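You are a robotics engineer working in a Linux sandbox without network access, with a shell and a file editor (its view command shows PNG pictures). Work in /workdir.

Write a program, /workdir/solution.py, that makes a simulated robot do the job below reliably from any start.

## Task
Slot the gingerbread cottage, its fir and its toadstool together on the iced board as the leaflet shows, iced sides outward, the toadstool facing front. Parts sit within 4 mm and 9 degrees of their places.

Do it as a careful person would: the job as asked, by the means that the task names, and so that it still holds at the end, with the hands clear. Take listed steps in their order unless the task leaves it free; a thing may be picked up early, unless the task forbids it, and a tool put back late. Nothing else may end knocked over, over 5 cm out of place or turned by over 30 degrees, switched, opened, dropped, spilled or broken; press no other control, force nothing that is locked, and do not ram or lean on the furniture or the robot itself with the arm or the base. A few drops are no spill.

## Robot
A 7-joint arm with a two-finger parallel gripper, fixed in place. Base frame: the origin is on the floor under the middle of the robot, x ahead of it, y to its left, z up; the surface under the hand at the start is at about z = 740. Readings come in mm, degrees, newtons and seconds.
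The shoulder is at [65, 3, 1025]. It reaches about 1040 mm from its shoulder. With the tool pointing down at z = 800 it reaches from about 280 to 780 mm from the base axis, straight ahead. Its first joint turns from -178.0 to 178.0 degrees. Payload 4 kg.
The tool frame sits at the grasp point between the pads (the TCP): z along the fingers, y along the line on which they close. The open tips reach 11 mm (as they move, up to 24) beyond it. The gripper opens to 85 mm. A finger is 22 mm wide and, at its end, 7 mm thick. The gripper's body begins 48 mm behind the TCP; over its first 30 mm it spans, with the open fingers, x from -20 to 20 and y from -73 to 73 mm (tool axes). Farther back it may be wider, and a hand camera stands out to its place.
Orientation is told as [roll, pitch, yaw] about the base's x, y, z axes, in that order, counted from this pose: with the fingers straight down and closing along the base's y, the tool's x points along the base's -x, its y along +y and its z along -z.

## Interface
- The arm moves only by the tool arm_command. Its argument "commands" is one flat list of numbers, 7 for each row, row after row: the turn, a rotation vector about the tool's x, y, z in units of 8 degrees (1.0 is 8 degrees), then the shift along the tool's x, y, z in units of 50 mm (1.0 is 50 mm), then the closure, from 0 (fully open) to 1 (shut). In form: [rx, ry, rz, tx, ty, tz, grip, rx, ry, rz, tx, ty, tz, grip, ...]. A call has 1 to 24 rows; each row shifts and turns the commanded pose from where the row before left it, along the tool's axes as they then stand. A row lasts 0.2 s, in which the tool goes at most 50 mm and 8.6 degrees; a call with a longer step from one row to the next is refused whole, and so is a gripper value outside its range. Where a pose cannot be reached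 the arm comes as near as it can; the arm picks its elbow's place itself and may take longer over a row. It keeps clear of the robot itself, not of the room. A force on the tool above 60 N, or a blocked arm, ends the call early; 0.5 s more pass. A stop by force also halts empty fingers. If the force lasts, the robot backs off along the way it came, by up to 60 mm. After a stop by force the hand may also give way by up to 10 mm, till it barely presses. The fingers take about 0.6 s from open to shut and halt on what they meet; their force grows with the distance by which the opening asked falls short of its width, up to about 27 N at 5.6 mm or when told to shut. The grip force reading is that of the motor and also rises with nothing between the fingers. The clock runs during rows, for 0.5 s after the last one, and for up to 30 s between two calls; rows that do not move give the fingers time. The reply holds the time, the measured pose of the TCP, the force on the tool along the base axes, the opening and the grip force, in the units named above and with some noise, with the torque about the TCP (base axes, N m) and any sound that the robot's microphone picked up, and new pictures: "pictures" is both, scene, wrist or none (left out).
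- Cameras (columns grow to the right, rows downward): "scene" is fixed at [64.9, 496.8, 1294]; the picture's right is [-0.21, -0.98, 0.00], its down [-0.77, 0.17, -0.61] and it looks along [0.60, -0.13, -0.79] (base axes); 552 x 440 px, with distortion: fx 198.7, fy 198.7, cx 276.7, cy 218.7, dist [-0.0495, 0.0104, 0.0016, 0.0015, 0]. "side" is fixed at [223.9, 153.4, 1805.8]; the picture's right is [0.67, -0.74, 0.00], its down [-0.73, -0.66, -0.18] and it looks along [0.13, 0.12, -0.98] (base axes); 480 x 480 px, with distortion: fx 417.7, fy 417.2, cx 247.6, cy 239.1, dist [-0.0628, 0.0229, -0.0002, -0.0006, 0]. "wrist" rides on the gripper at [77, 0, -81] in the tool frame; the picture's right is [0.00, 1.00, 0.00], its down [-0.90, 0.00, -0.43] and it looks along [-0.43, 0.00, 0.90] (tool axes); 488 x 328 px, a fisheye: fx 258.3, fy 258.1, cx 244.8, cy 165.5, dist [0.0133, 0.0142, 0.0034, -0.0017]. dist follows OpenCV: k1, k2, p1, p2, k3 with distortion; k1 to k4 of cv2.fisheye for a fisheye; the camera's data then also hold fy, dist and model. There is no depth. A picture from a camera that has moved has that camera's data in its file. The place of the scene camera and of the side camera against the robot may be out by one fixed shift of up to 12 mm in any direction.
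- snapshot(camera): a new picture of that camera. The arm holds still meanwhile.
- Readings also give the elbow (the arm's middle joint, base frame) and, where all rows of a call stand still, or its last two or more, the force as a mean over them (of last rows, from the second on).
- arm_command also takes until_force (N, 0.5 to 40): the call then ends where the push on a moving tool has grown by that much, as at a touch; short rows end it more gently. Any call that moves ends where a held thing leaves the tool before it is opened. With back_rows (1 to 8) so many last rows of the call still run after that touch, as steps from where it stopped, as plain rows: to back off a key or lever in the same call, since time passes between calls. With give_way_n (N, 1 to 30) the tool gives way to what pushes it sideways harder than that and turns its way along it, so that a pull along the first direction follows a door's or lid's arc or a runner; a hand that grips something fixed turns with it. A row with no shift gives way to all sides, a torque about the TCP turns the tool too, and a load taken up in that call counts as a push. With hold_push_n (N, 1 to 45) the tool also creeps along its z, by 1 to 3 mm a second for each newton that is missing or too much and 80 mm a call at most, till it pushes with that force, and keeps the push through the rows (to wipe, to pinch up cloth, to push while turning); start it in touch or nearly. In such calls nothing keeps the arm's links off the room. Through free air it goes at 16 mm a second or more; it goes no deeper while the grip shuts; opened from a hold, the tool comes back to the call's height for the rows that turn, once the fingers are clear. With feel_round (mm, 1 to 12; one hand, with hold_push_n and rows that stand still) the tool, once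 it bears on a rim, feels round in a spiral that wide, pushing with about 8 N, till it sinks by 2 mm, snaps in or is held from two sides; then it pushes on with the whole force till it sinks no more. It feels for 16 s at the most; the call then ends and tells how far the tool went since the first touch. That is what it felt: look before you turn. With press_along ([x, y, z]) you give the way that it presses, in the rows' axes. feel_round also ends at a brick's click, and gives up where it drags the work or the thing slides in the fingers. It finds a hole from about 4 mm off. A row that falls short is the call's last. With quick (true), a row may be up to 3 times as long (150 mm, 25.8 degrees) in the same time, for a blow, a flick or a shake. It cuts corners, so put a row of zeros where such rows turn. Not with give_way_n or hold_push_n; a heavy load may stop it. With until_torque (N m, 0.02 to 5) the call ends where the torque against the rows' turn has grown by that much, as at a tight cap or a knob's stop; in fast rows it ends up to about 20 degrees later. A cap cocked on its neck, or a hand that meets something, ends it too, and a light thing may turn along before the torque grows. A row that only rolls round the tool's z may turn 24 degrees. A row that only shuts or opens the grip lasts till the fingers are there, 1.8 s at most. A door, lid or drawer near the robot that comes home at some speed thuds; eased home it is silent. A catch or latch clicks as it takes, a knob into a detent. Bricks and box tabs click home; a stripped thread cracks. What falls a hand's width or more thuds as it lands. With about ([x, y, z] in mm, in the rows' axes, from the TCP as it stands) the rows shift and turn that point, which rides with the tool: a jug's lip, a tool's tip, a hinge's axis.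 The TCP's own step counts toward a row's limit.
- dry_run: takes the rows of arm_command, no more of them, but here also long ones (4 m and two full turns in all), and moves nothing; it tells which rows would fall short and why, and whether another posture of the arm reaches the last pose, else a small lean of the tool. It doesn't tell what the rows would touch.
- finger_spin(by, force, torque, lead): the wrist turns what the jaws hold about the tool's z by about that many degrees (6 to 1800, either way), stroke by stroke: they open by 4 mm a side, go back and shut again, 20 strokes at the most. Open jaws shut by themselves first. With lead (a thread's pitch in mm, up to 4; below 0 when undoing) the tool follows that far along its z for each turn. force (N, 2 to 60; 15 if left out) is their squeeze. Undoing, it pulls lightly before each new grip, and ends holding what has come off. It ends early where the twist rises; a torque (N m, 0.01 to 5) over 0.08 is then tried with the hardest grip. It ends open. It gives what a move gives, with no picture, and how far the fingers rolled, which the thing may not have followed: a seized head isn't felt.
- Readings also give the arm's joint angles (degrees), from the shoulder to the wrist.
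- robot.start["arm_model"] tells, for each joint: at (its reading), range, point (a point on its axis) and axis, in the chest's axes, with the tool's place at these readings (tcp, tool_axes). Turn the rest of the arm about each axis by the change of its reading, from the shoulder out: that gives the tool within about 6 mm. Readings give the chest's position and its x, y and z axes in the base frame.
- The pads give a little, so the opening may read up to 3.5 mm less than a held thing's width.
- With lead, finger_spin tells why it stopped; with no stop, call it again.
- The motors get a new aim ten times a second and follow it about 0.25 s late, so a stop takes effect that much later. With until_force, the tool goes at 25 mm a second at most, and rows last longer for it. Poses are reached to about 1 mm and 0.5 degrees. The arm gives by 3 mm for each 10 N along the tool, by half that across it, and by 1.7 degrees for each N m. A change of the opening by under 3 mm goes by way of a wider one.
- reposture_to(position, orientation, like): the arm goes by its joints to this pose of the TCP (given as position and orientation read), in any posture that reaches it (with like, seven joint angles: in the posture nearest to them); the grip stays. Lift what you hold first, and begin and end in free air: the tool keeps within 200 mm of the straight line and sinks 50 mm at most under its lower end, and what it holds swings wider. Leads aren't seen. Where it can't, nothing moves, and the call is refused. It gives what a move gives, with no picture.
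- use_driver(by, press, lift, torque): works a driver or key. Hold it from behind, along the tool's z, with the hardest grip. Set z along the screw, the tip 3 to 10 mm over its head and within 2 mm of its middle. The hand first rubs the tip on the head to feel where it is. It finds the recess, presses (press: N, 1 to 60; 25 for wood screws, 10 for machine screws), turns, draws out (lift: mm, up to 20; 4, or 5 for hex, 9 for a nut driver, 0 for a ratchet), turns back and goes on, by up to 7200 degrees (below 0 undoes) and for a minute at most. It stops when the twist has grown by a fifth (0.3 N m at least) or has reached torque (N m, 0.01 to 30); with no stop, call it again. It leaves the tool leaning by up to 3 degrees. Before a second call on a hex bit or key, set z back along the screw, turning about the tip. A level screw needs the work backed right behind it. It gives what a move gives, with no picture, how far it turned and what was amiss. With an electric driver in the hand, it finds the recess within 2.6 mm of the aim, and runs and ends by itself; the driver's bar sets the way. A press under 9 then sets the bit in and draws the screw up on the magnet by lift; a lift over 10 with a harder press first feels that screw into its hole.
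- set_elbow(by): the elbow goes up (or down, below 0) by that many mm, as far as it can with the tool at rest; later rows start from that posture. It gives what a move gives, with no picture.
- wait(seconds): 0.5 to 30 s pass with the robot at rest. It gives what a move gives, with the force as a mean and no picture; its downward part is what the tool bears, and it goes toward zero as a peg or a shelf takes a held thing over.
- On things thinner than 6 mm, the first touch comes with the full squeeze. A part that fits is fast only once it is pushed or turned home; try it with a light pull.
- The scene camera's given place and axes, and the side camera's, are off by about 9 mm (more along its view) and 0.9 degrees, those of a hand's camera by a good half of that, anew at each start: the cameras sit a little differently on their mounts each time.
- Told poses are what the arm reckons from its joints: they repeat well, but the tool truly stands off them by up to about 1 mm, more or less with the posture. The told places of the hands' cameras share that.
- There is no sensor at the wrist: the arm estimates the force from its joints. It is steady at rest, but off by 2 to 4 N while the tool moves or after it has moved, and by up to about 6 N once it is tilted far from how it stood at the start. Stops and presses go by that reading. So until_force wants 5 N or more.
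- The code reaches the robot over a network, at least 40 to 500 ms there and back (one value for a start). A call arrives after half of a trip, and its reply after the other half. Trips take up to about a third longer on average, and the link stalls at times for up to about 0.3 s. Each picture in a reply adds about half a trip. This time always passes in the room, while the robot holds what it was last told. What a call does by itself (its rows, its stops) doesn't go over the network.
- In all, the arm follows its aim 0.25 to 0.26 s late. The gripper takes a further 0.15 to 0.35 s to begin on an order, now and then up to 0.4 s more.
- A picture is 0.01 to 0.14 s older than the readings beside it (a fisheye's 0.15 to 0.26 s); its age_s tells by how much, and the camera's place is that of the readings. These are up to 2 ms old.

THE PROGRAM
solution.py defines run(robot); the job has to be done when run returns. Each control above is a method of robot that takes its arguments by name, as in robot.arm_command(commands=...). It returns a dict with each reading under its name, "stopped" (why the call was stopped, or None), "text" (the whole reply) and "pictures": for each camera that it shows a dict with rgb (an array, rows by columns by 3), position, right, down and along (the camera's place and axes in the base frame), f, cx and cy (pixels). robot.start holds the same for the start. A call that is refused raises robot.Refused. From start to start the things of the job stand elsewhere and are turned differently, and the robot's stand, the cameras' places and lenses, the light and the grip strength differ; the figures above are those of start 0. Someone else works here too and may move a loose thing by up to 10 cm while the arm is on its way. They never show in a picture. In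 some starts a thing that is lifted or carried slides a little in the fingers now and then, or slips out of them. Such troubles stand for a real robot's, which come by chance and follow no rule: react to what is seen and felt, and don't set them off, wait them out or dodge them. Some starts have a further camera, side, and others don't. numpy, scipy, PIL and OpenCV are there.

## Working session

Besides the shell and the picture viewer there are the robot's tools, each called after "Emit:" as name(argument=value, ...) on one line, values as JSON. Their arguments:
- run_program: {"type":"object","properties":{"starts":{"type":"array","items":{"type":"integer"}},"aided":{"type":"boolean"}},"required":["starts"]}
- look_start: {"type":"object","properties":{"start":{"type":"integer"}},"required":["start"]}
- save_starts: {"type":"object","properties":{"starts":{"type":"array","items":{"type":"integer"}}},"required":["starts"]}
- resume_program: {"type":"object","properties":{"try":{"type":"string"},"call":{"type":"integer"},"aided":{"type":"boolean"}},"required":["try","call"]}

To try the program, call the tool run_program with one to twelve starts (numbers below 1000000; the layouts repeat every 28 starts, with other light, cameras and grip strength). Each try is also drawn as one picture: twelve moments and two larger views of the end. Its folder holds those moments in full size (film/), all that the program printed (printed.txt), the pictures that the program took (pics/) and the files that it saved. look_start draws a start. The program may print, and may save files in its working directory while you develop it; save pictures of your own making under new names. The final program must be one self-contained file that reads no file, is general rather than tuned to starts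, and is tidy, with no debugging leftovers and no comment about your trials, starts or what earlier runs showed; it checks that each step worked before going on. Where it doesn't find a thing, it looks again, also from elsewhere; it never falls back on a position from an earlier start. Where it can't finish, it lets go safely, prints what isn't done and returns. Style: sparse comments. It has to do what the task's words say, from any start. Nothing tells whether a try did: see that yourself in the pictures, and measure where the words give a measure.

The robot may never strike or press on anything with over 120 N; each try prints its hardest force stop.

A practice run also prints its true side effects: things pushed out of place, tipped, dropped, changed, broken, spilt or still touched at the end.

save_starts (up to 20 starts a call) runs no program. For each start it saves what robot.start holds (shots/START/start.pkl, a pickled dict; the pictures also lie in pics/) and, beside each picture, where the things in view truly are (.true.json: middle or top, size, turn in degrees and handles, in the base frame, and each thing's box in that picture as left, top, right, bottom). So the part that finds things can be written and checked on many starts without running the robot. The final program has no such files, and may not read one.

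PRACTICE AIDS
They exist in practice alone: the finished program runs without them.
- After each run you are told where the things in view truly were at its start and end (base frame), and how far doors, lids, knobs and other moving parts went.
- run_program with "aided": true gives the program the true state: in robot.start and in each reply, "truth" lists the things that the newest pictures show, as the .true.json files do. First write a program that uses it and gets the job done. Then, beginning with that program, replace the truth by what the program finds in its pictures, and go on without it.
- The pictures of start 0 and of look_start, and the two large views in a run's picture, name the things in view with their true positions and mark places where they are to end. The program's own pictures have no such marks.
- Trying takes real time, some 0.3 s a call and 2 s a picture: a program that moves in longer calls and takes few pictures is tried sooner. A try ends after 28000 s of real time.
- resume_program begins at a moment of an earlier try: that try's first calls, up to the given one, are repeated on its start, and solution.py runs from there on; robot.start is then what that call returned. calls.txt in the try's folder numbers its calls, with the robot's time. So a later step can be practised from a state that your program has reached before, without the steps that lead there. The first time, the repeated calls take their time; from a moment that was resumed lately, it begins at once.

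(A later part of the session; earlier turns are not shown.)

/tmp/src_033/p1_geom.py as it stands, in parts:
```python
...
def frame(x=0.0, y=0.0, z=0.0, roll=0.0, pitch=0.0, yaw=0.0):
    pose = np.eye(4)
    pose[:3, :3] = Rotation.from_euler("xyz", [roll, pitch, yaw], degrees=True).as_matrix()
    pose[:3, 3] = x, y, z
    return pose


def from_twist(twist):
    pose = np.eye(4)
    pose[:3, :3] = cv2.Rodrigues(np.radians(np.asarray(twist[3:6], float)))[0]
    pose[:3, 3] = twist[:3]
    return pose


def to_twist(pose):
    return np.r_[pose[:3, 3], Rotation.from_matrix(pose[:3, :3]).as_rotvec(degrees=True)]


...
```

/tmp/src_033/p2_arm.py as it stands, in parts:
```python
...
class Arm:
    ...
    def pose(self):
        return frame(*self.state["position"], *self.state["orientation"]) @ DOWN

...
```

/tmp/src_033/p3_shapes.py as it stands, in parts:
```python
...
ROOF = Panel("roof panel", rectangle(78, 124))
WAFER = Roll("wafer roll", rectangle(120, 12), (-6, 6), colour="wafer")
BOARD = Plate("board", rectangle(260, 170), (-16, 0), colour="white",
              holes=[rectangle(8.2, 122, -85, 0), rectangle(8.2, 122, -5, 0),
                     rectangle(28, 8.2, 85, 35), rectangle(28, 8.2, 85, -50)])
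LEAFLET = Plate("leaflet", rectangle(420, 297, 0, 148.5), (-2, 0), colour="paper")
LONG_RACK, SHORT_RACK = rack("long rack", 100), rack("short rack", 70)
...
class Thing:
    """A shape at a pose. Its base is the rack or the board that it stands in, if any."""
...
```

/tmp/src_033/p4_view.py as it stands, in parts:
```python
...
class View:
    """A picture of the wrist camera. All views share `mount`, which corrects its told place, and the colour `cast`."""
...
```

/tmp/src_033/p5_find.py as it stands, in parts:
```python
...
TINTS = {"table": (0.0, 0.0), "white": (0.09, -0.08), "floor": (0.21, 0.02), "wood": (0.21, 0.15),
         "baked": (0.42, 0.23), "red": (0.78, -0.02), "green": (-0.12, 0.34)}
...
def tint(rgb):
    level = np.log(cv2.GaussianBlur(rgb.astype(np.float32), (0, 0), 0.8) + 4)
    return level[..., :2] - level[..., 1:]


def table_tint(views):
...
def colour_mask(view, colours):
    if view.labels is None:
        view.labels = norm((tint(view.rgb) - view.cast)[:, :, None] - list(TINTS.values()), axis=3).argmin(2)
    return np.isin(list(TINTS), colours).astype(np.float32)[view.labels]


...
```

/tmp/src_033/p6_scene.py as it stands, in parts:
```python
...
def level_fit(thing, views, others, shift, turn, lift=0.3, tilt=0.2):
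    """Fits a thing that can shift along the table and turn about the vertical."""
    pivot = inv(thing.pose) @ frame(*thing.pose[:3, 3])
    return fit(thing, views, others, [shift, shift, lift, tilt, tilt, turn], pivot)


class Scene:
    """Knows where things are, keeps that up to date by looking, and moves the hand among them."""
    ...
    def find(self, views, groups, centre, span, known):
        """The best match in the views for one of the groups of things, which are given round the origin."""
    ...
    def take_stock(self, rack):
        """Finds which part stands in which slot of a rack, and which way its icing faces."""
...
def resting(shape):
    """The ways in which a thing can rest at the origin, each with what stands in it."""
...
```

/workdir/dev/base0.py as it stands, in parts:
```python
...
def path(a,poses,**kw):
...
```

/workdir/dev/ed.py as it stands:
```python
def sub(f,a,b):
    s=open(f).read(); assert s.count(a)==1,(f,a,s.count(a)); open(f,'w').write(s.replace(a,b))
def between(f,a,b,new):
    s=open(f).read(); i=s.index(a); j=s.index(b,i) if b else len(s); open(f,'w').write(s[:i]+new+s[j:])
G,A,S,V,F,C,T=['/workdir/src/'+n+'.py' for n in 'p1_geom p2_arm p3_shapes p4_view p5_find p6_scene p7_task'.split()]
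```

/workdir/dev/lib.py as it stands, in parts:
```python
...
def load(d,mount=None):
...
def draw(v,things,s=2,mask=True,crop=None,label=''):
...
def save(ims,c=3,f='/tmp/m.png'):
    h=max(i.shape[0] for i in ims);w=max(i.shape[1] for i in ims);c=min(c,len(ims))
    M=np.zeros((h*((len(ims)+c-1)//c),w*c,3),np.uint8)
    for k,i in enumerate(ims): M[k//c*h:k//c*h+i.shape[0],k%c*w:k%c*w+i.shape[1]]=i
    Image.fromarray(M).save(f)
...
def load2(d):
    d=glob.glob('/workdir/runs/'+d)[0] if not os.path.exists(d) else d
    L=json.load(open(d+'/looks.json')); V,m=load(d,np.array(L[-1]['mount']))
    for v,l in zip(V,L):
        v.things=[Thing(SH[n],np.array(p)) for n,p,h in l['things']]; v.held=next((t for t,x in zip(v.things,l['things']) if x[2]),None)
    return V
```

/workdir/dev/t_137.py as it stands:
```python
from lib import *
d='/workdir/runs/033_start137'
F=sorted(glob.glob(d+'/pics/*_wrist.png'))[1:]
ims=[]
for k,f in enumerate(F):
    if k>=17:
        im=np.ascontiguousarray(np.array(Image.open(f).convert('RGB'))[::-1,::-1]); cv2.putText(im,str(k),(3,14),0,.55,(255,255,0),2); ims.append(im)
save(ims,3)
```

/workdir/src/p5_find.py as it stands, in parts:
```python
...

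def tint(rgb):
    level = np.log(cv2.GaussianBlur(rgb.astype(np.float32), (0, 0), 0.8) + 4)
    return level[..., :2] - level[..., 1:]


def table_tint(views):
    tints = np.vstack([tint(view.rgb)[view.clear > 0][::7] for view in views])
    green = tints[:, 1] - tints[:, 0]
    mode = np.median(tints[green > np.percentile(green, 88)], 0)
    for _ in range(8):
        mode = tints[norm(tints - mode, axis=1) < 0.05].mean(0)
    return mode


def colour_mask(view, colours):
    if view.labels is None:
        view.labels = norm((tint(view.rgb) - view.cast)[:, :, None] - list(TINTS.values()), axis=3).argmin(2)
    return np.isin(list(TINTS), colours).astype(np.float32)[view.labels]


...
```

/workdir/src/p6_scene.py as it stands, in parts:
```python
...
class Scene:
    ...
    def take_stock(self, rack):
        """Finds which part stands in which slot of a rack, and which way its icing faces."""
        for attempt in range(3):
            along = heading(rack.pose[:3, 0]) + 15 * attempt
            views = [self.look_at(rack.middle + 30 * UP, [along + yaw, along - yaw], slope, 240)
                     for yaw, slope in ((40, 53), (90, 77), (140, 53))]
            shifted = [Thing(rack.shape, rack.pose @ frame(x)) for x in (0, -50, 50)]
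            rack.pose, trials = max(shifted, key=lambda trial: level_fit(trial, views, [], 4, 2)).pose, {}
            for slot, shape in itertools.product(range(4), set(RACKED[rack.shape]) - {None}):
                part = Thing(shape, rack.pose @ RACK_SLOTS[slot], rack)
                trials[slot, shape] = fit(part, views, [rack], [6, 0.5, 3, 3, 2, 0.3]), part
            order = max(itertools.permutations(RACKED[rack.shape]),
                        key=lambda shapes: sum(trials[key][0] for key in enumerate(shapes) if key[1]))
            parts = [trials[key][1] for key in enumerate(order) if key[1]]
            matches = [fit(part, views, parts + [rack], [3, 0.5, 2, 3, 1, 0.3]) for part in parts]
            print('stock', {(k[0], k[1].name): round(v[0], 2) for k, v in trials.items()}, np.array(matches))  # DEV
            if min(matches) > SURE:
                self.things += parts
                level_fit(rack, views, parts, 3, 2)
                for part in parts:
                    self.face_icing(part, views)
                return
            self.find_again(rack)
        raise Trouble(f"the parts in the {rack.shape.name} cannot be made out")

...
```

View /tmp/m.png

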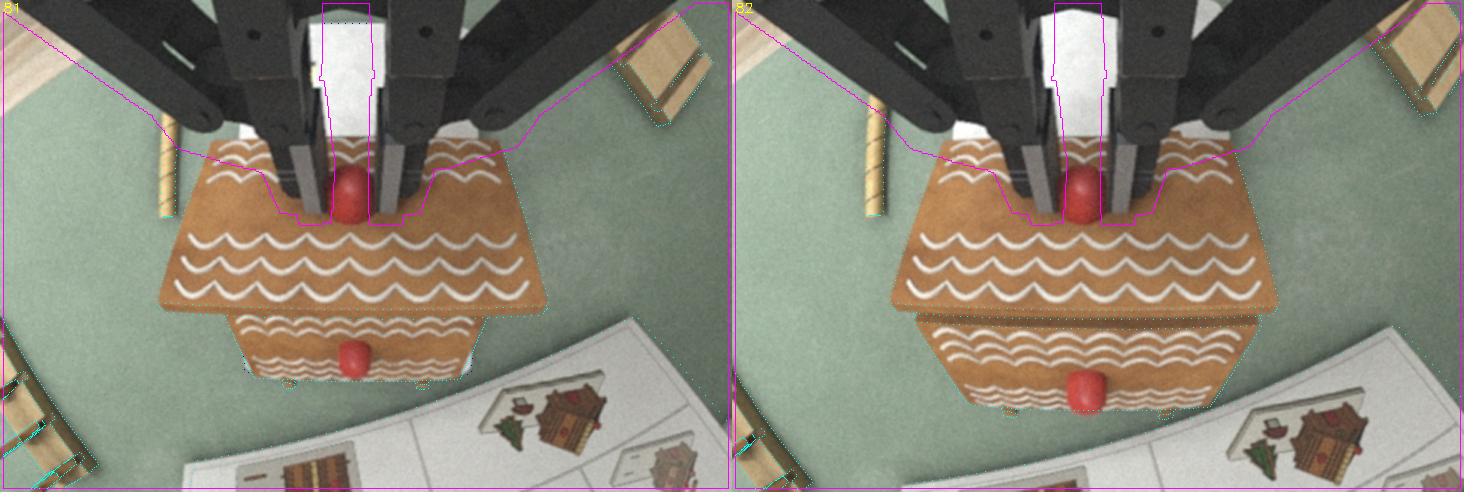

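```bash
cd /workdir && echo $PYTHONPATH; export OMP_NUM_THREADS=1; python dev/t_137.py && echo ok
```

```text
ok
```

View /tmp/m.png

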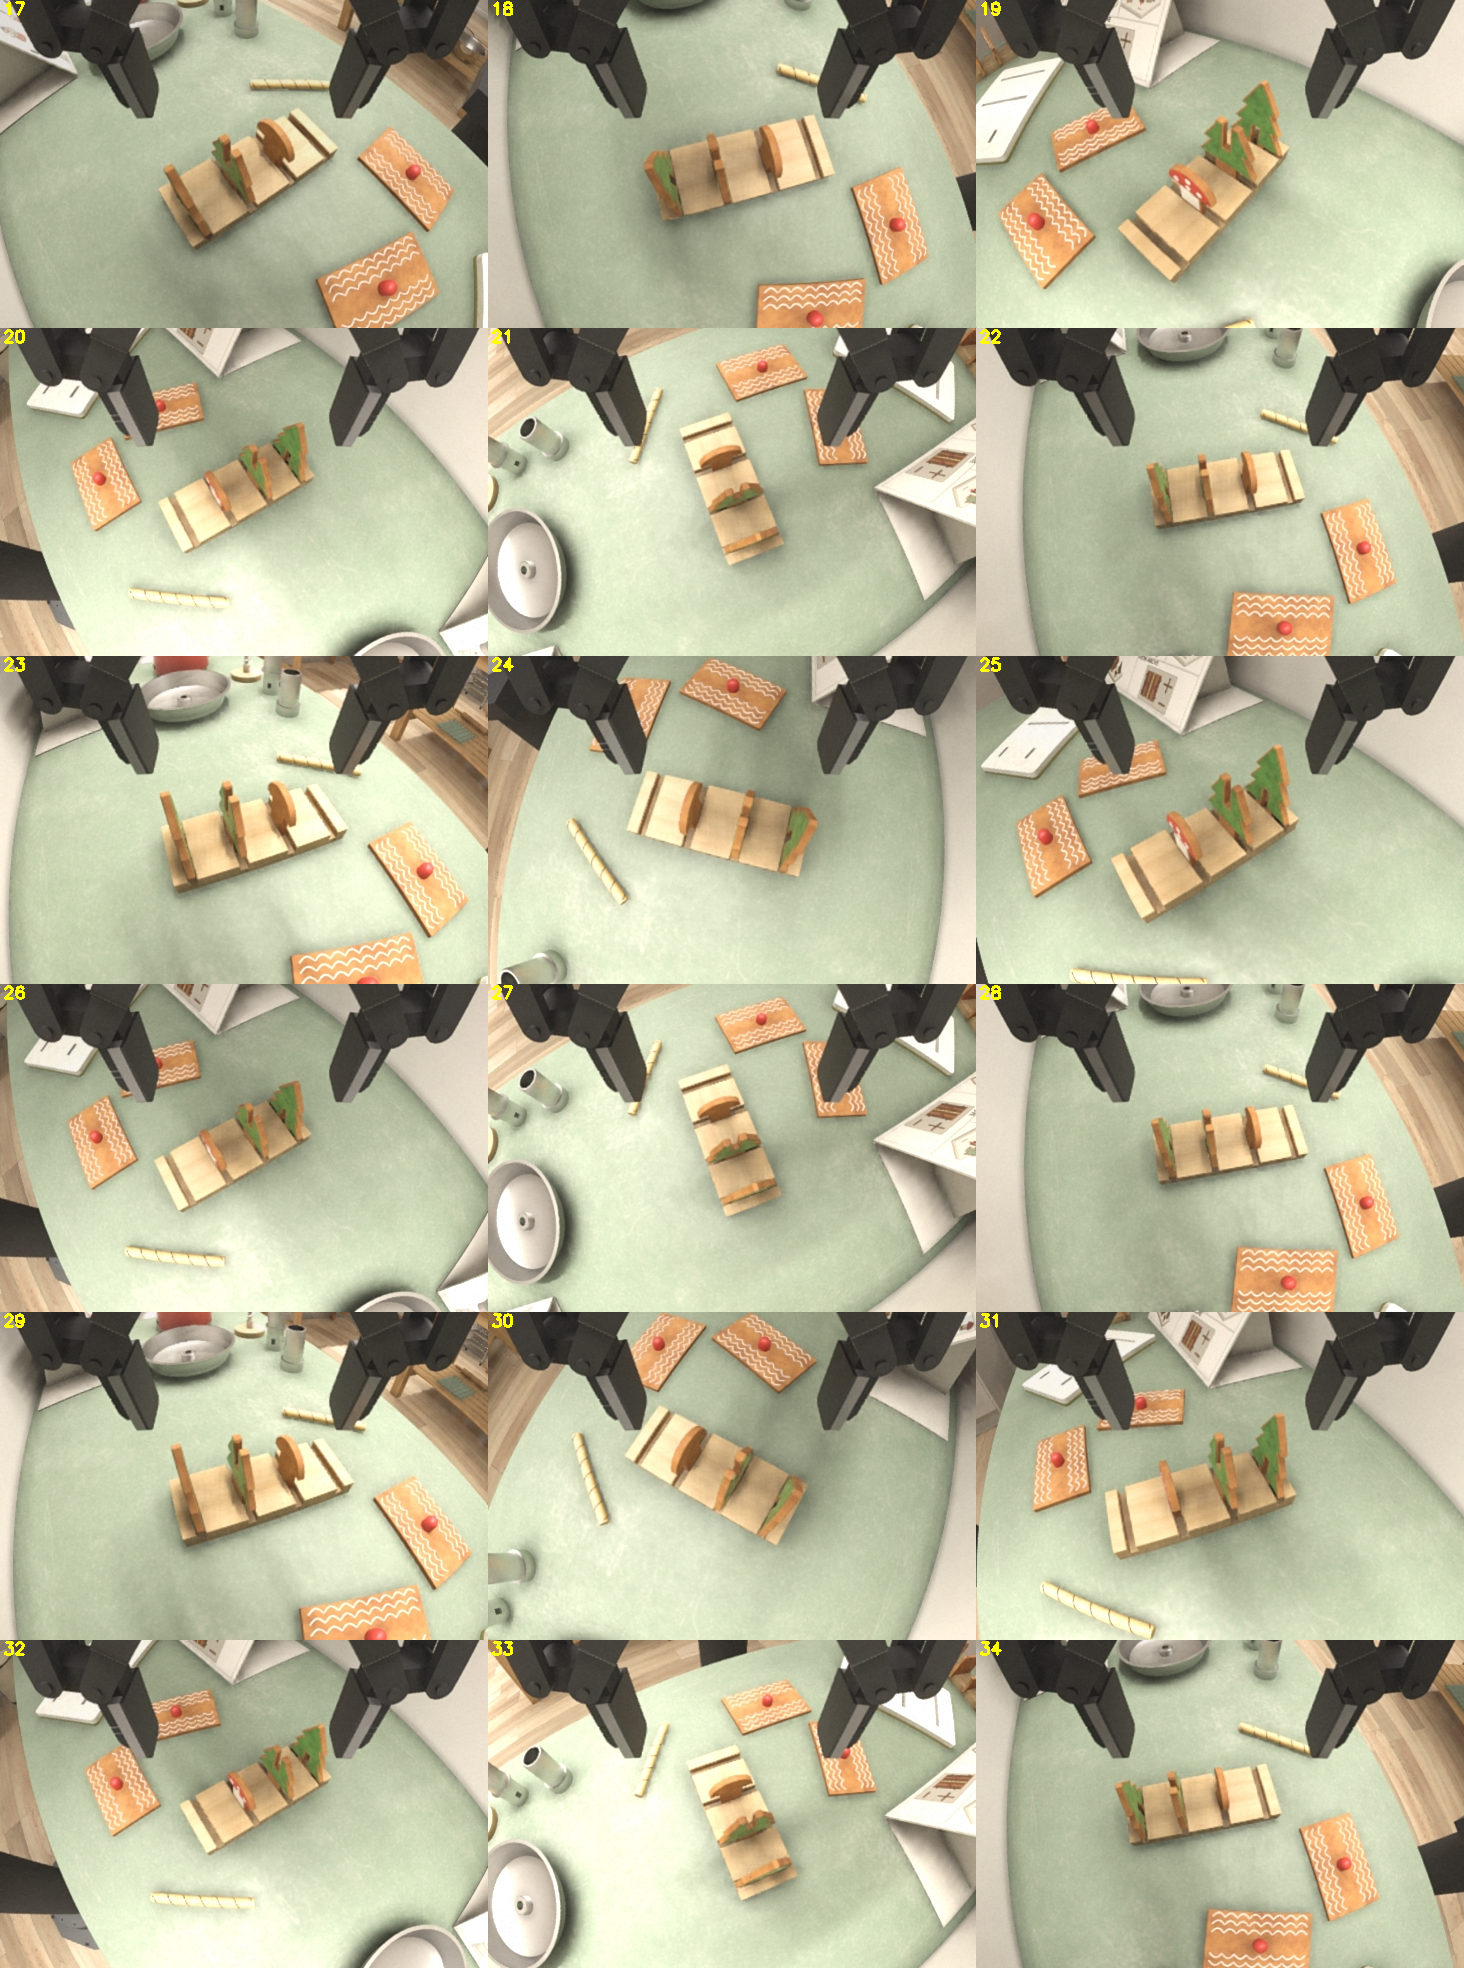

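```bash
cd /workdir && export OMP_NUM_THREADS=1; cat >> dev/lib.py <<'EOF'
def told(j):
    P=np.eye(4); R=np.array([j['right'],j['down'],j['along']]).T; u,_,vt=np.linalg.svd(R); P[:3,:3]=u@vt; P[:3,3]=j['position']; return P
def load_plain(d,dev):
    """views of a tidy run; dev = a dev run on the same start"""
    W=load2(dev); F=sorted(glob.glob(dev+'/pics/*_wrist.json'))[1:]
    rel=[inv(v.tool)@told(json.load(open(f))) for v,f in zip(W,F)]
    rel=rel[0]@from_twist(np.mean([to_twist(inv(rel[0])@r) for r in rel],0))
    V=[]; mount=W[0].mount.copy(); cast=np.zeros(2)
    for f in sorted(glob.glob(d+'/pics/*_wrist.png'))[1:]:
        j=json.load(open(f[:-3]+'json')); j['rgb']=np.array(Image.open(f).convert('RGB'))
        V.append(View(j,told(j)@inv(rel),85.2,mount,cast))
    cast[:]=table_tint(V[:11]); return V,W
EOF
cat > dev/t_137.py <<'EOF'
from lib import *
V,W=load_plain('/workdir/runs/033_start137','/workdir/runs/034_start137')
T=W[-1].things
rack=[t for t in T if t.shape is SHORT_RACK][0]; print('true',rack.middle)
known=[t for t in T if t.shape in (BOARD,LEAFLET,ROOF,LONG_RACK)]
s=Scene(None); s.mount=V[0].mount
for vs in (V[:11],V[20:23],V[26:29],V[32:35]):
    print('--'); s.find(vs,resting(SHORT_RACK),np.array([660,-292,740.]),160,known)
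pal=np.array([(90,160,110),(255,255,255),(120,100,80),(230,200,120),(190,110,40),(255,0,0),(0,120,0)],np.uint8)
ims=[]
for k in (5,6,7,20,21,22):
    v=V[k]; colour_mask(v,'table'); ims+= [draw(v,[rack],1,mask=False,label=k), np.ascontiguousarray(pal[v.labels][::-1,::-1]), np.ascontiguousarray(((v.rgb>=250)*255).astype(np.uint8)[::-1,::-1])]
save(ims,3)
EOF
python dev/t_137.py
```

```text
true [ 639.39 -290.29  749.35]
--
   find short rack [ 651.28 -291.16  749.57] 0.78 0.63
   find short rack [ 689.22 -294.67  749.96] 0.77 0.66
   find short rack [ 703.73 -296.09  750.38] 0.72 0.52
   find short rack [ 617.92 -287.96  749.77] 0.69 0.67
--
   find short rack [ 654.61 -291.95  749.94] 0.82 0.58
   find short rack [ 689.75 -295.31  749.89] 0.79 0.55
   find short rack [ 618.23 -288.46  749.77] 0.73 0.58
   find short rack [ 712.57 -297.49  749.91] 0.7 0.45
--
   find short rack [ 653.57 -291.81  749.52] 0.82 0.58
   find short rack [ 679.89 -294.32  749.62] 0.79 0.52
   find short rack [ 618.1  -288.4   749.51] 0.72 0.57
   find short rack [ 712.72 -297.48  749.51] 0.7 0.45
--
   find short rack [ 653.6  -291.71  749.13] 0.84 0.6
   find short rack [ 689.9  -295.36  748.66] 0.79 0.55
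   find short rack [ 618.23 -288.48  748.53] 0.74 0.6
   find short rack [ 712.78 -297.36  749.28] 0.71 0.48
```

View /tmp/m.png

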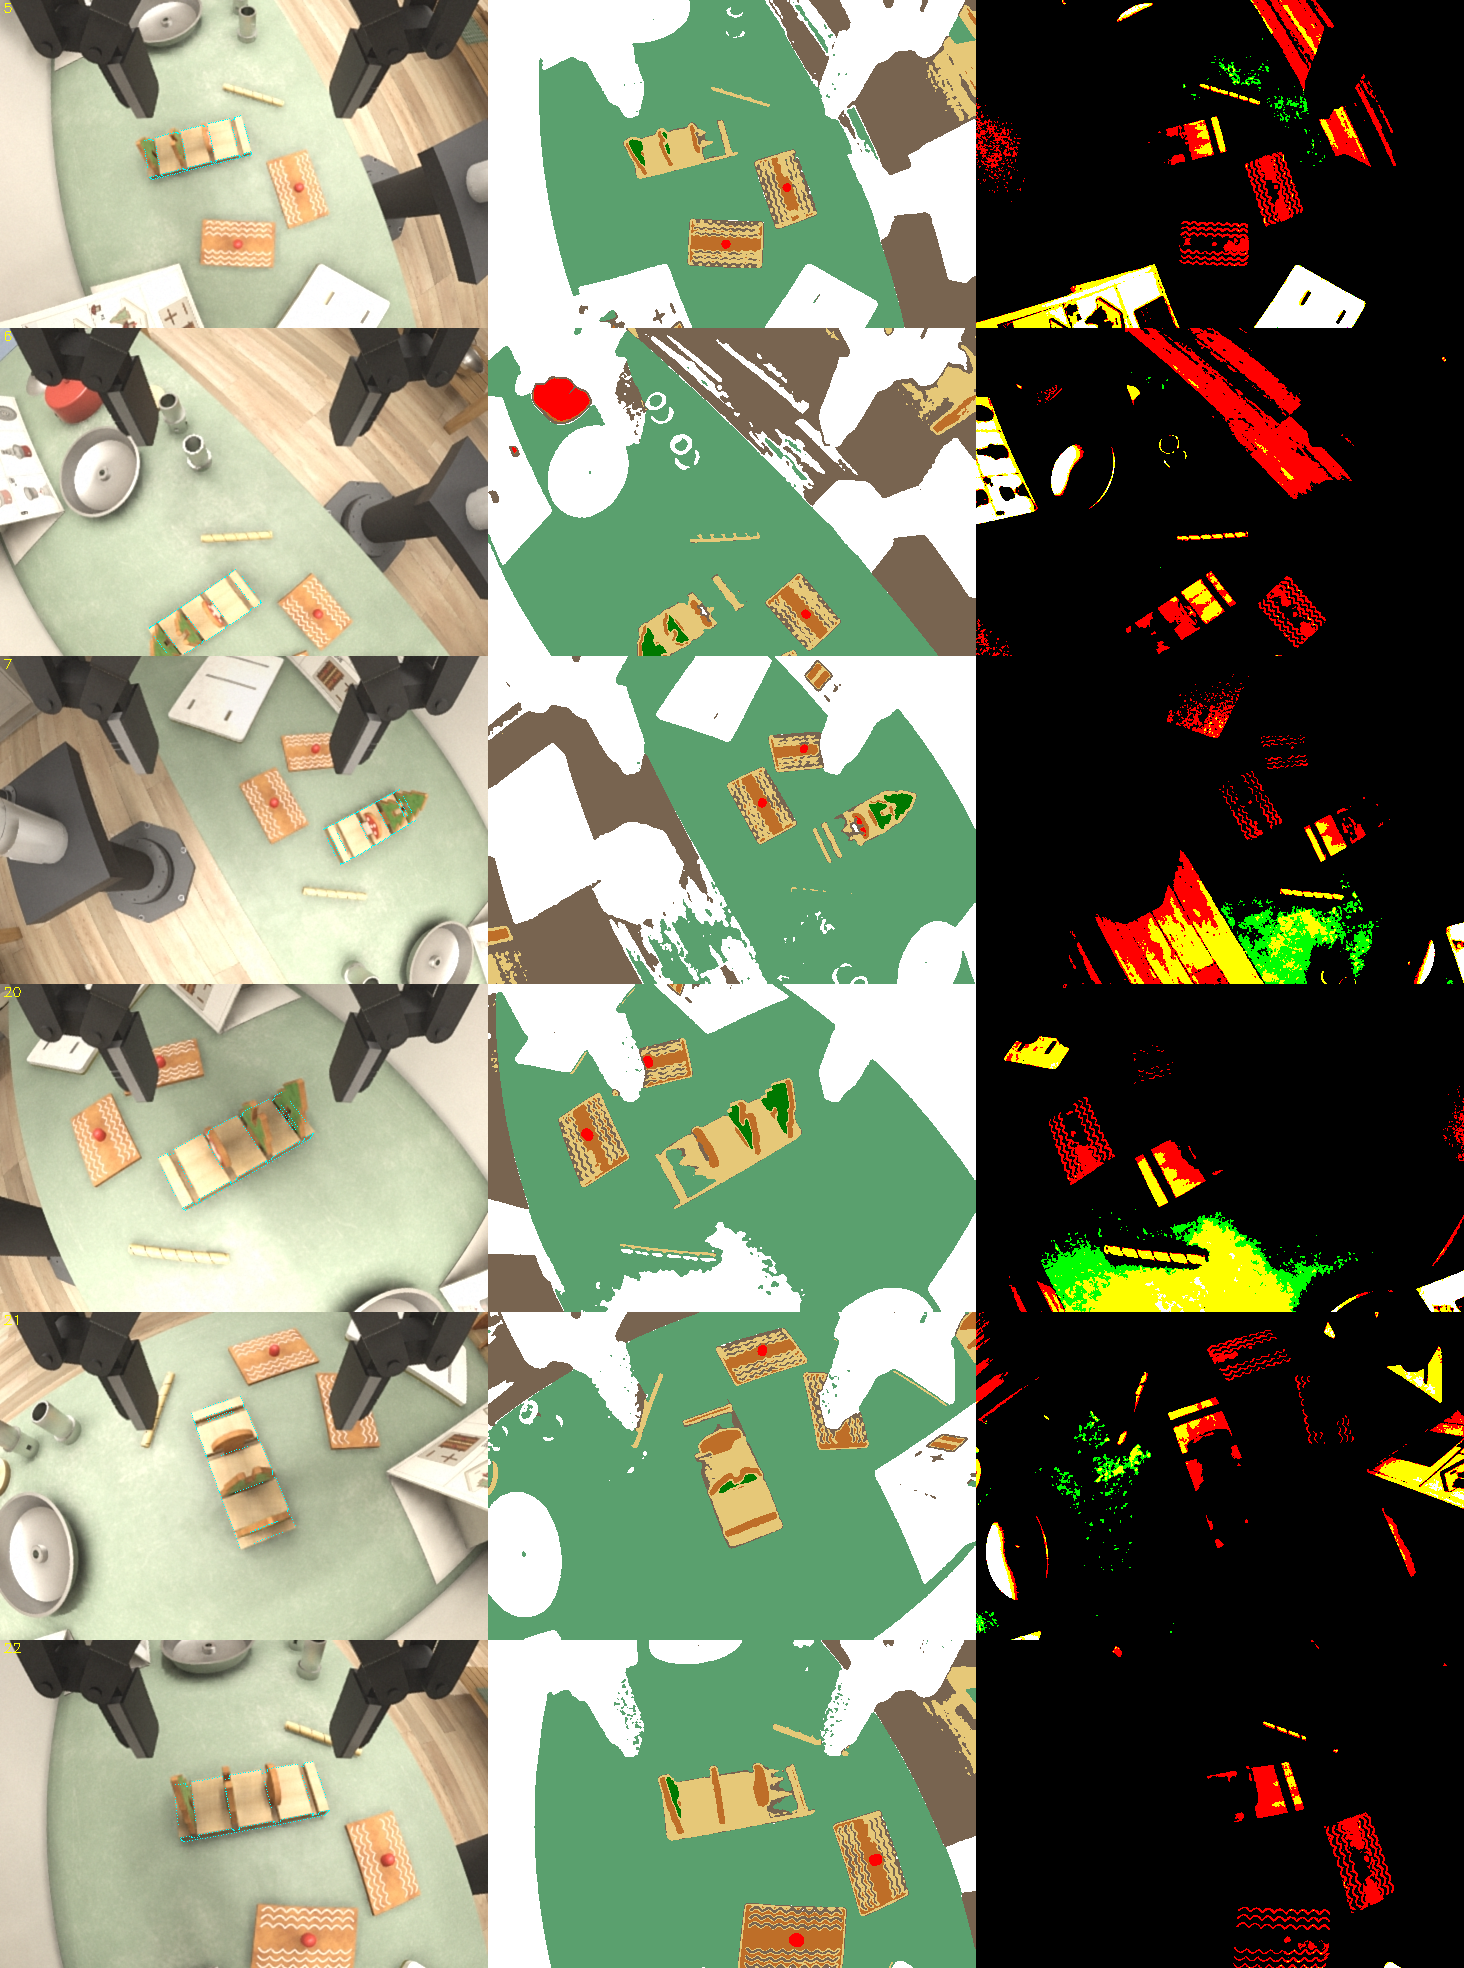

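```bash
cd /workdir && cat dev/tf.sh dev/mk_sweeps.py dev/t_find5.py; ls -la /tmp/*.pkl
```

```text
#!/bin/bash
cd /workdir/dev; export OMP_NUM_THREADS=1
python t_find4.py $1 0 2 $2 > /tmp/a0.txt & python t_find4.py $1 1 2 $2 > /tmp/a1.txt; wait; sort /tmp/a0.txt /tmp/a1.txt
from lib import *
def strip(v): 
    return dict(rgb=v.rgb,f=v.focal[0],fy=v.focal[1],cx=v.centre[0],cy=v.centre[1],dist=list(v.lens[:-1][::-1]),tool=v.tool,opening=v.opening,mount=v.mount,cast=v.cast)
out=[]; N=int(sys.argv[2])
for d in sorted(sum((glob.glob('../runs/'+r+'*') for r in sys.argv[3:]),[])):
    V=load2(d); known=[t for t in V[N+7].things if t.shape in (BOARD,LEAFLET)]
    true=next((v.things for v in V if any(t.shape is WAFER for t in v.things)),V[-1].things)
    if d.endswith('030_start94'): true=[t for t in V[30].things if t.shape is not LONG_RACK]+[Thing(LONG_RACK,frame(153,720,740)@UPRIGHT),Thing(WAFER,frame(441,129,746))]
    out.append((d[8:],[strip(v) for v in V[:N]],[(t.shape.name,t.pose) for t in known],[(t.shape.name,t.pose) for t in true],[strip(v) for v in V[N:N+6]]))
pickle.dump(out,open(sys.argv[1],'wb'))
from lib import *
pose=frame(z=TABLE)@UPRIGHT
g=[Thing(LONG_RACK,pose)]+[Thing(WALL,pose@s) for s in RACK_SLOTS]
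L=signature(g)
L+= [(section(g[:1],750,25,40)+[0,0,10],GROUND,1),(section(g,795,22,34),GROUND,1)]
ims=[]
for name,views,known,true,cal in pickle.load(open('/tmp/sweeps.pkl','rb')):
    V=[View(j,j['tool'],j['opening'],j['mount'],j['cast']) for j in views]
    p=next(p for n,p in true if n=='long rack')@inv(pose)
    def sc(p):
        o=[]
        for pts,col,w in L:
            v,s=colour_votes(V,apply(p,pts),col); sh=(v+.04)/(s+.1)
            o.append((np.maximum(sh,np.minimum(v,.5+sh/2)) if col is GROUND else sh).mean())
        return np.array(o)
    F=search(V,L[:3],np.array([394,193,0]),720)
    bad=[(s,q) for s,q in F if norm(q[:2,3]-p[:2,3])>70]
    print(name,sc(p),*([sc(bad[0][1]),bad[0][1][:2,3],min((round(norm(bad[0][1][:2,3]-q[:2,3])),n) for n,q in true)] if bad else []))
    if name=='030_start98':
        for v in V[1:4]+V[5:8]: ims.append(draw(v,[Thing(SH[n],p) for n,p in true if n=='short rack'],1.2))
save(ims)
-rw-r--r-- 1 agent agent 228199635 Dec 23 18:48 /tmp/fits.pkl
-rw-r--r-- 1 agent agent 201930046 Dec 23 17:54 /tmp/sweeps.pkl
-rw-r--r-- 1 agent agent  98076218 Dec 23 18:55 /tmp/sweeps11.pkl
-rw-r--r-- 1 agent agent 201864255 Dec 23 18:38 /tmp/wafer.pkl
```

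```bash
cd /workdir && export OMP_NUM_THREADS=1
cat > dev/t_clip.py <<'EOF'
from lib import *
rows=[]
for d in sorted(glob.glob('/workdir/runs/0[23]*_start*')):
    F=sorted(glob.glob(d+'/pics/*_wrist.png'))[1:12]
    if len(F)<11 or int(os.path.basename(d)[:3])<29: continue
    I=np.array([np.array(Image.open(f).convert('RGB'))[:200] for f in F])
    rows.append((round(float((I[...,1]>=250).mean()),3),round(float(np.median(I[...,1]))),os.path.basename(d)))
rows.sort(); print(rows[-10:]); print(sorted(r[1:] for r in rows)[:6])
EOF
python dev/t_clip.py
cat > dev/t_clip2.py <<'EOF'
from lib import *
V,W=load_plain('/workdir/runs/033_start137','/workdir/runs/034_start137'); print(V[0].cast)
def labels(view,k):
    level=np.log(cv2.GaussianBlur(view.rgb.astype(np.float32),(0,0),0.8)+4)
    seen=(level[...,:2]-level[...,1:])[:,:,None]
    t=np.array(list(TINTS.values()))+view.cast
    pred=np.minimum(level[...,2,None,None]+np.c_[t.sum(1),t[:,1],0*t[:,0]],np.log(259))
    return (norm(seen+np.diff(pred),axis=3)+k*norm(seen-t,axis=3)).argmin(2)
pal=np.array([(90,160,110),(255,255,255),(120,100,80),(230,200,120),(190,110,40),(255,0,0),(0,120,0)],np.uint8)
ims=[]
for k in (6,7,20,27,33):
    v=V[k]; ims+= [draw(v,[],0.8,mask=False,label=k)]+[cv2.resize(np.ascontiguousarray(pal[labels(v,w)][::-1,::-1]),None,fx=.8,fy=.8,interpolation=cv2.INTER_AREA) for w in (100,0.35,0.15)]
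save(ims,4)
EOF
python dev/t_clip2.py
```

```text
[(0.034, 176, '032_start121'), (0.04, 168, '031_start113'), (0.059, 179, '033_start126'), (0.072, 176, '033_start137'), (0.072, 176, '034_start137'), (0.075, 184, '033_start133'), (0.092, 190, '031_start98'), (0.107, 195, '032_start116'), (0.116, 193, '031_start111'), (0.159, 192, '030_start98')]
[(128, '029_start90'), (128, '031_start94'), (130, '030_start94'), (132, '032_start120'), (132, '032_start123'), (133, '030_start97')]
[-0.04  0.16]
```

View /tmp/m.png

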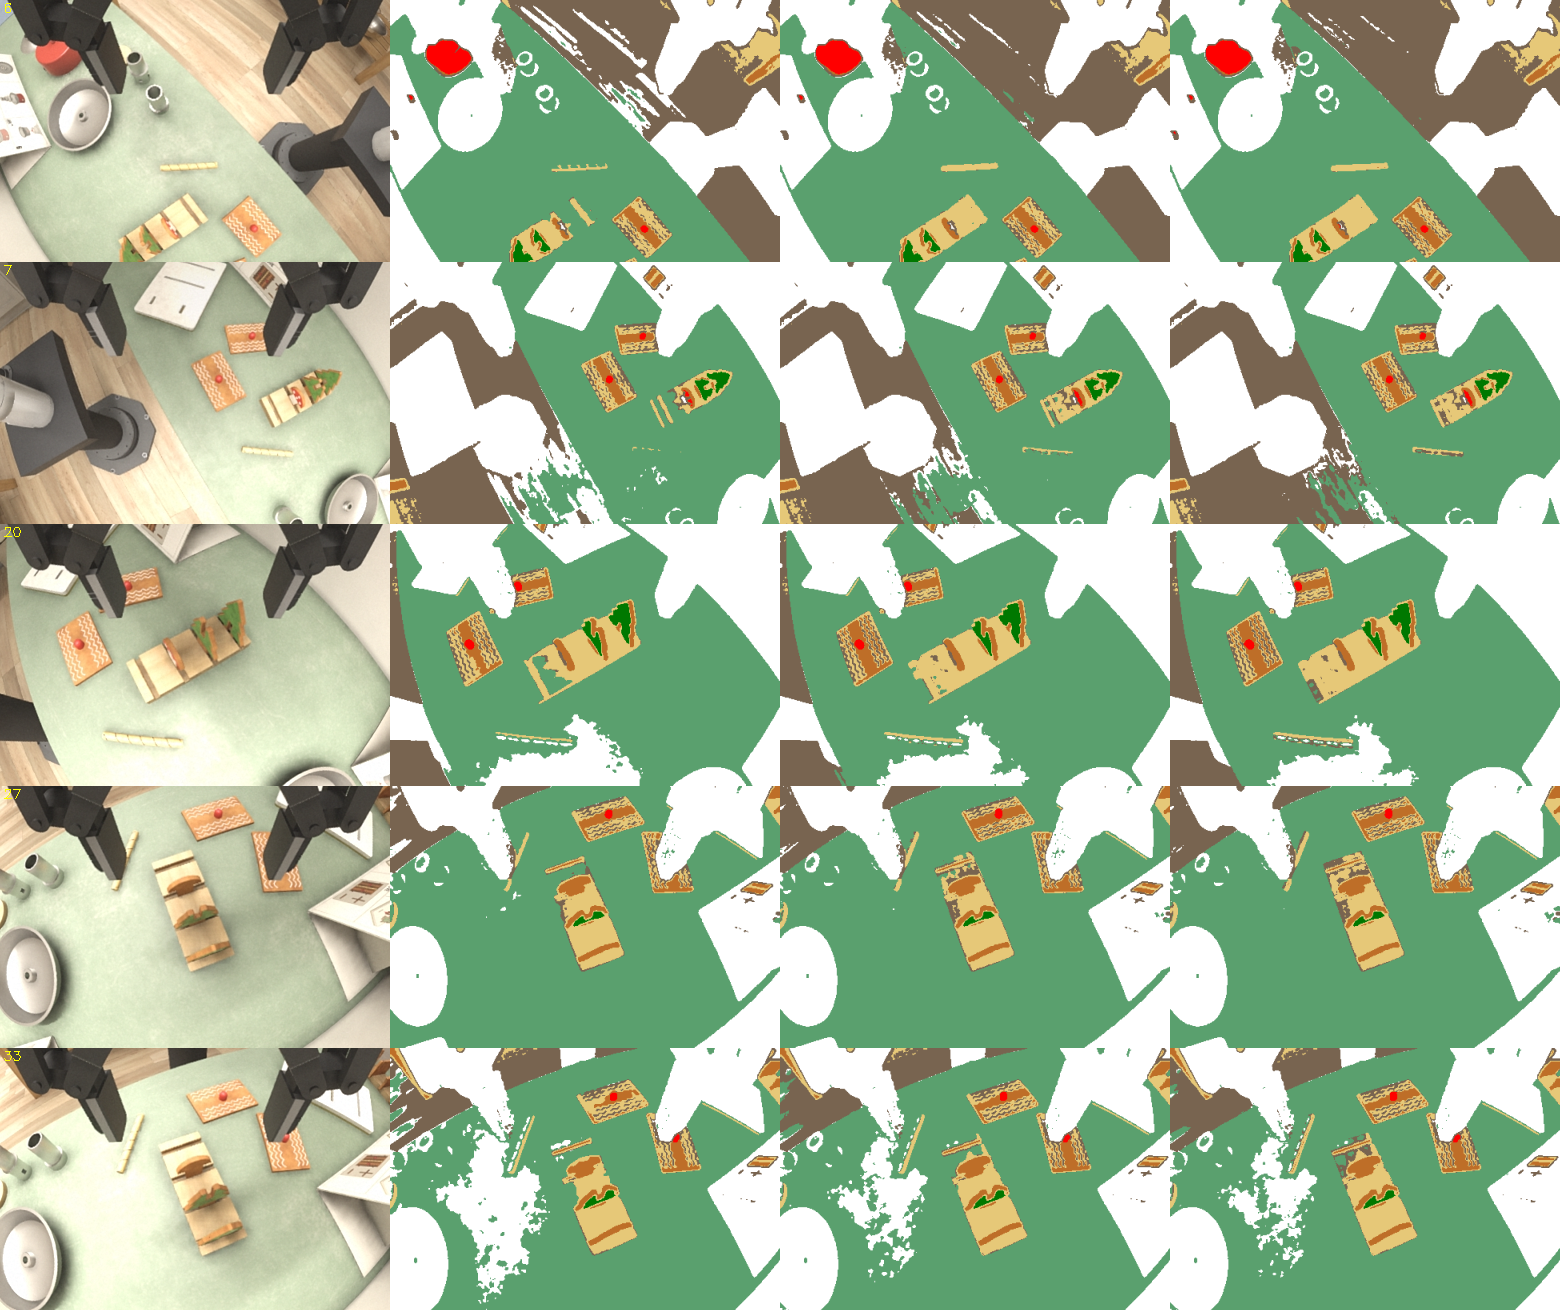

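```bash
cd /workdir/dev && export OMP_NUM_THREADS=1; python - <<'EOF'
from ed import *
sub(F, '''def tint(rgb):
    level = np.log(cv2.GaussianBlur(rgb.astype(np.float32), (0, 0), 0.8) + 4)
    return level[..., :2] - level[..., 1:]
''', '''def levels(rgb):
    return np.log((cv2.GaussianBlur(rgb.astype(np.float32), (0, 0), 0.8) + 4) / 259)
''')
sub(F, "tint(view.rgb)[view.clear > 0][::7]", "-np.diff(levels(view.rgb))[view.clear > 0][::7]")
sub(F, '''        view.labels = norm((tint(view.rgb) - view.cast)[:, :, None] - list(TINTS.values()), axis=3).argmin(2)
''', '''        seen = levels(view.rgb)[:, :, None]
        expected = seen[..., 2:] + np.float32([(a + b, b, 0) for a, b in view.cast + list(TINTS.values())])
        # In glare the red and the green are cut off at their top.
        plain, cut = (norm(np.diff(seen - guess), axis=3) for guess in (expected, np.minimum(expected, 0)))
        view.labels = (plain + 4 * cut).argmin(2)
''')
sub(C, '''            shifted = [Thing(rack.shape, rack.pose @ frame(x)) for x in (0, -50, 50)]
            rack.pose, trials = max(shifted, key=lambda trial: level_fit(trial, views, [], 4, 2)).pose, {}
''', '''            shifted = [Thing(rack.shape, rack.pose @ frame(x)) for x in range(-60, 61, 10)]
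            rack.pose, trials = max(shifted, key=lambda trial: level_fit(trial, views, [], 6, 3)).pose, {}
''')
EOF
cat t_find4.py
cat > t_stock.py <<'EOF'
from lib import *
import time
rng=np.random.default_rng(int(sys.argv[1]))
D=sorted(glob.glob('../runs/03[124]*'))[int(sys.argv[1])::2]
for d in D:
    V=load2(d)
    k=next((i for i,v in enumerate(V) if any(t.shape is WAFER for t in v.things)),len(V)-1)
    for shape,views in ((SHORT_RACK,V[17:20]),(LONG_RACK,V[20:23])):
        true=[t for t in V[k].things if t.shape is shape][0]
        out=[]
        for _ in range(2):
            t0=time.time()
            p=true.pose@frame(rng.uniform(-55,55),0,rng.uniform(-3,3),pitch=rng.uniform(-1.5,1.5))
            sh=[Thing(shape,p@frame(x)) for x in range(-60,61,10)]
            m=np.array([level_fit(t,views,[],6,3) for t in sh]); e=np.array([norm(t.middle-true.middle) for t in sh])
            out.append('err %.1f m %.2f wrong %.2f'%(e[m.argmax()],m.max(),m[e>5].max()))
        print(d[8:],shape.name,out,round(time.time()-t0,1),flush=True)
EOF
python t_137.py | head -24; (python t_stock.py 0 > /tmp/s0.txt & python t_stock.py 1 > /tmp/s1.txt; wait); sort /tmp/s0.txt /tmp/s1.txt
```

```text
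from lib import *
import io,re,time
class FA:
    shoulder=np.array([65,3,1025.]); from_polar=Arm.from_polar
which=sys.argv[4]
for name,views,known,true,cal in pickle.load(open(sys.argv[1],'rb'))[int(sys.argv[2])::int(sys.argv[3])]:
    V=[View(j,j['tool'],j['opening'],j['mount'],j['cast']) for j in views+cal*('c' in which)]; true=[Thing(SH[n],p) for n,p in true]
    sc=Scene(FA()); sc.mount[:]=V[0].mount; sc.overview=V; sc.things=[Thing(SH[n],p) for n,p in known]
    pose=frame(z=TABLE)@UPRIGHT; out=[]; t0=time.time()
    for key,groups in zip('slrrw',([[Thing(SHORT_RACK,pose)]],[[Thing(LONG_RACK,pose)]+[Thing(WALL,pose@s) for s in RACK_SLOTS]],resting(ROOF),resting(ROOF),resting(WAFER))):
        if key not in which: continue
        sh=groups[0][0].shape; f=io.StringIO()
        if sh is WAFER: sc.things+=[t for t in true if t.shape in PINCH]
        with contextlib.redirect_stdout(f): P=sc.find_anywhere(groups,sc.things)
        C=[(np.array(m[0].split(),float),float(m[1]),float(m[2])) for m in re.findall(r'\[(.*)\] (\S+) (\S+)',f.getvalue())]
        ok=lambda p:min([norm(t.middle[:2]-p[:2]) for t in true if t.shape is sh],default=99)<5
        good=max([(c[1]+c[2],c[1],c[2],i) for i,c in enumerate(C) if ok(c[0])],default=(0,0,0,-1)); bad=max([(c[1]+c[2],c[1],c[2]) for c in C if not ok(c[0])],default=(0,0,0))
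        if P: sc.things.append(Thing(sh,P[0]))
        out.append('%s%2.0f/%2.0f#%-2d %2.0f/%2.0f %3.0f'%(' ' if P and ok(sc.things[-1].middle) else '!',100*good[1],99*good[2],good[3],100*bad[1],99*bad[2],100*(good[0]-bad[0])))
    print('%-12s'%name,' |'.join(out),round(time.time()-t0),flush=True)
true [ 639.39 -290.29  749.35]
--
   find short rack [ 640.   -290.06  749.79] 0.84 0.91
   find short rack [ 671.89 -293.05  749.94] 0.8 0.58
   find short rack [ 617.83 -287.93  749.8 ] 0.75 0.66
   find short rack [ 703.46 -296.06  750.4 ] 0.74 0.53
--
   find short rack [ 640.69 -290.62  749.84] 0.88 0.81
   find short rack [ 680.8  -294.43  750.03] 0.79 0.55
   find short rack [ 618.22 -288.46  749.77] 0.77 0.59
--
   find short rack [ 640.51 -290.54  749.5 ] 0.86 0.8
   find short rack [ 662.87 -292.7   749.5 ] 0.79 0.58
   find short rack [ 618.13 -288.41  749.51] 0.76 0.57
--
   find short rack [ 640.15 -290.65  748.46] 0.86 0.76
   find short rack [ 662.9  -292.55  749.27] 0.8 0.6
   find short rack [ 618.15 -288.45  748.61] 0.75 0.61
   find short rack [ 708.19 -296.84  749.59] 0.72 0.45
031_start102 long rack ['err 0.7 m 0.41 wrong 0.32', 'err 1.7 m 0.42 wrong 0.32'] 1.1
031_start102 short rack ['err 0.4 m 0.64 wrong 0.51', 'err 0.4 m 0.64 wrong 0.51'] 1.1
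031_start104 long rack ['err 0.5 m 0.51 wrong 0.42', 'err 0.5 m 0.52 wrong 0.40'] 1.1
031_start104 short rack ['err 0.0 m 0.69 wrong 0.54', 'err 0.0 m 0.68 wrong 0.54'] 1.1
031_start106 long rack ['err 0.7 m 0.44 wrong 0.36', 'err 0.9 m 0.43 wrong 0.35'] 1.1
031_start106 short rack ['err 0.3 m 0.62 wrong 0.48', 'err 0.2 m 0.62 wrong 0.46'] 1.1
031_start107 long rack ['err 0.2 m 0.51 wrong 0.42', 'err 0.2 m 0.51 wrong 0.43'] 1.1
031_start107 short rack ['err 0.2 m 0.80 wrong 0.59', 'err 0.1 m 0.80 wrong 0.60'] 1.1
031_start108 long rack ['err 0.3 m 0.50 wrong 0.40', 'err 0.4 m 0.50 wrong 0.39'] 1.1
031_start108 short rack ['err 0.9 m 0.69 wrong 0.53', 'err 0.3 m 0.66 wrong 0.52'] 1.1
031_start109 long rack ['err 0.1 m 0.45 wrong 0.37', 'err 0.4 m 0.44 wrong 0.39'] 1.1
031_start109 short rack ['err 0.2 m 0.71 wrong 0.51', 'err 0.1 m 0.71 wrong 0.50'] 1.1
031_start110 long rack ['err 1.0 m 0.50 wrong 0.41', 'err 0.8 m 0.50 wrong 0.41'] 1.1
031_start110 short rack ['err 0.3 m 0.70 wrong 0.52', 'err 0.3 m 0.70 wrong 0.50'] 1.1
031_start111 long rack ['err 1.2 m 0.67 wrong 0.48', 'err 1.2 m 0.70 wrong 0.49'] 0.3
031_start111 short rack ['err 0.4 m 0.72 wrong 0.55', 'err 0.4 m 0.72 wrong 0.54'] 1.1
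031_start112 long rack ['err 40.9 m 0.95 wrong 0.95', 'err 19.8 m 0.88 wrong 0.88'] 0.3
031_start112 short rack ['err 0.1 m 0.71 wrong 0.54', 'err 0.1 m 0.71 wrong 0.54'] 1.0
031_start113 long rack ['err 1.3 m 0.47 wrong 0.44', 'err 0.3 m 0.50 wrong 0.44'] 1.1
031_start113 short rack ['err 0.3 m 0.71 wrong 0.55', 'err 0.3 m 0.72 wrong 0.54'] 1.1
031_start94 long rack ['err 0.2 m 0.44 wrong 0.33', 'err 0.2 m 0.44 wrong 0.32'] 1.2
031_start94 short rack ['err 0.3 m 0.70 wrong 0.46', 'err 0.4 m 0.70 wrong 0.47'] 1.1
031_start98 long rack ['err 0.2 m 0.47 wrong 0.35', 'err 0.1 m 0.45 wrong 0.34'] 1.2
031_start98 short rack ['err 0.4 m 0.60 wrong 0.49', 'err 0.5 m 0.61 wrong 0.49'] 1.1
032_start114 long rack ['err 0.3 m 0.37 wrong 0.30', 'err 0.2 m 0.37 wrong 0.31'] 1.2
032_start114 short rack ['err 0.2 m 0.68 wrong 0.47', 'err 0.2 m 0.67 wrong 0.47'] 1.2
032_start115 long rack ['err 0.3 m 0.50 wrong 0.38', 'err 0.3 m 0.50 wrong 0.38'] 1.2
032_start115 short rack ['err 0.1 m 0.76 wrong 0.54', 'err 0.1 m 0.76 wrong 0.55'] 1.1
032_start116 long rack ['err 48.7 m 0.98 wrong 0.98', 'err 89.3 m 0.88 wrong 0.88'] 0.3
032_start116 short rack ['err 0.4 m 0.68 wrong 0.53', 'err 0.5 m 0.67 wrong 0.50'] 1.1
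032_start117 long rack ['err 0.1 m 0.51 wrong 0.40', 'err 0.1 m 0.51 wrong 0.41'] 1.1
032_start117 short rack ['err 0.2 m 0.66 wrong 0.49', 'err 0.2 m 0.68 wrong 0.48'] 1.1
032_start118 long rack ['err 0.2 m 0.49 wrong 0.41', 'err 0.1 m 0.51 wrong 0.41'] 1.2
032_start118 short rack ['err 0.2 m 0.74 wrong 0.58', 'err 0.2 m 0.74 wrong 0.58'] 1.2
032_start119 long rack ['err 3.4 m 0.89 wrong 0.70', 'err 3.0 m 0.87 wrong 0.73'] 0.2
032_start119 short rack ['err 0.4 m 0.73 wrong 0.56', 'err 0.5 m 0.74 wrong 0.54'] 1.1
032_start120 long rack ['err 0.3 m 0.46 wrong 0.36', 'err 0.5 m 0.45 wrong 0.37'] 1.1
032_start120 short rack ['err 0.3 m 0.74 wrong 0.55', 'err 0.3 m 0.74 wrong 0.56'] 1.1
032_start121 long rack ['err 0.2 m 0.42 wrong 0.36', 'err 0.0 m 0.42 wrong 0.36'] 1.1
032_start121 short rack ['err 0.3 m 0.75 wrong 0.50', 'err 0.3 m 0.75 wrong 0.59'] 1.1
032_start122 long rack ['err 0.7 m 0.46 wrong 0.36', 'err 0.3 m 0.46 wrong 0.37'] 1.1
032_start122 short rack ['err 0.3 m 0.75 wrong 0.56', 'err 0.3 m 0.74 wrong 0.56'] 1.1
032_start123 long rack ['err 0.3 m 0.48 wrong 0.36', 'err 0.3 m 0.48 wrong 0.40'] 1.2
032_start123 short rack ['err 0.3 m 0.67 wrong 0.48', 'err 0.3 m 0.67 wrong 0.47'] 1.1
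032_start124 long rack ['err 0.1 m 0.49 wrong 0.43', 'err 0.1 m 0.50 wrong 0.43'] 1.1
032_start124 short rack ['err 0.2 m 0.67 wrong 0.50', 'err 0.1 m 0.67 wrong 0.51'] 1.1
032_start125 long rack ['err 0.8 m 0.46 wrong 0.41', 'err 1.1 m 0.46 wrong 0.38'] 1.1
032_start125 short rack ['err 0.4 m 0.69 wrong 0.49', 'err 0.4 m 0.69 wrong 0.51'] 1.1
034_start137 long rack ['err 0.8 m 0.42 wrong 0.37', 'err 0.6 m 0.43 wrong 0.40'] 1.2
034_start137 short rack ['err 0.2 m 0.75 wrong 0.55', 'err 0.2 m 0.77 wrong 0.55'] 1.1
```

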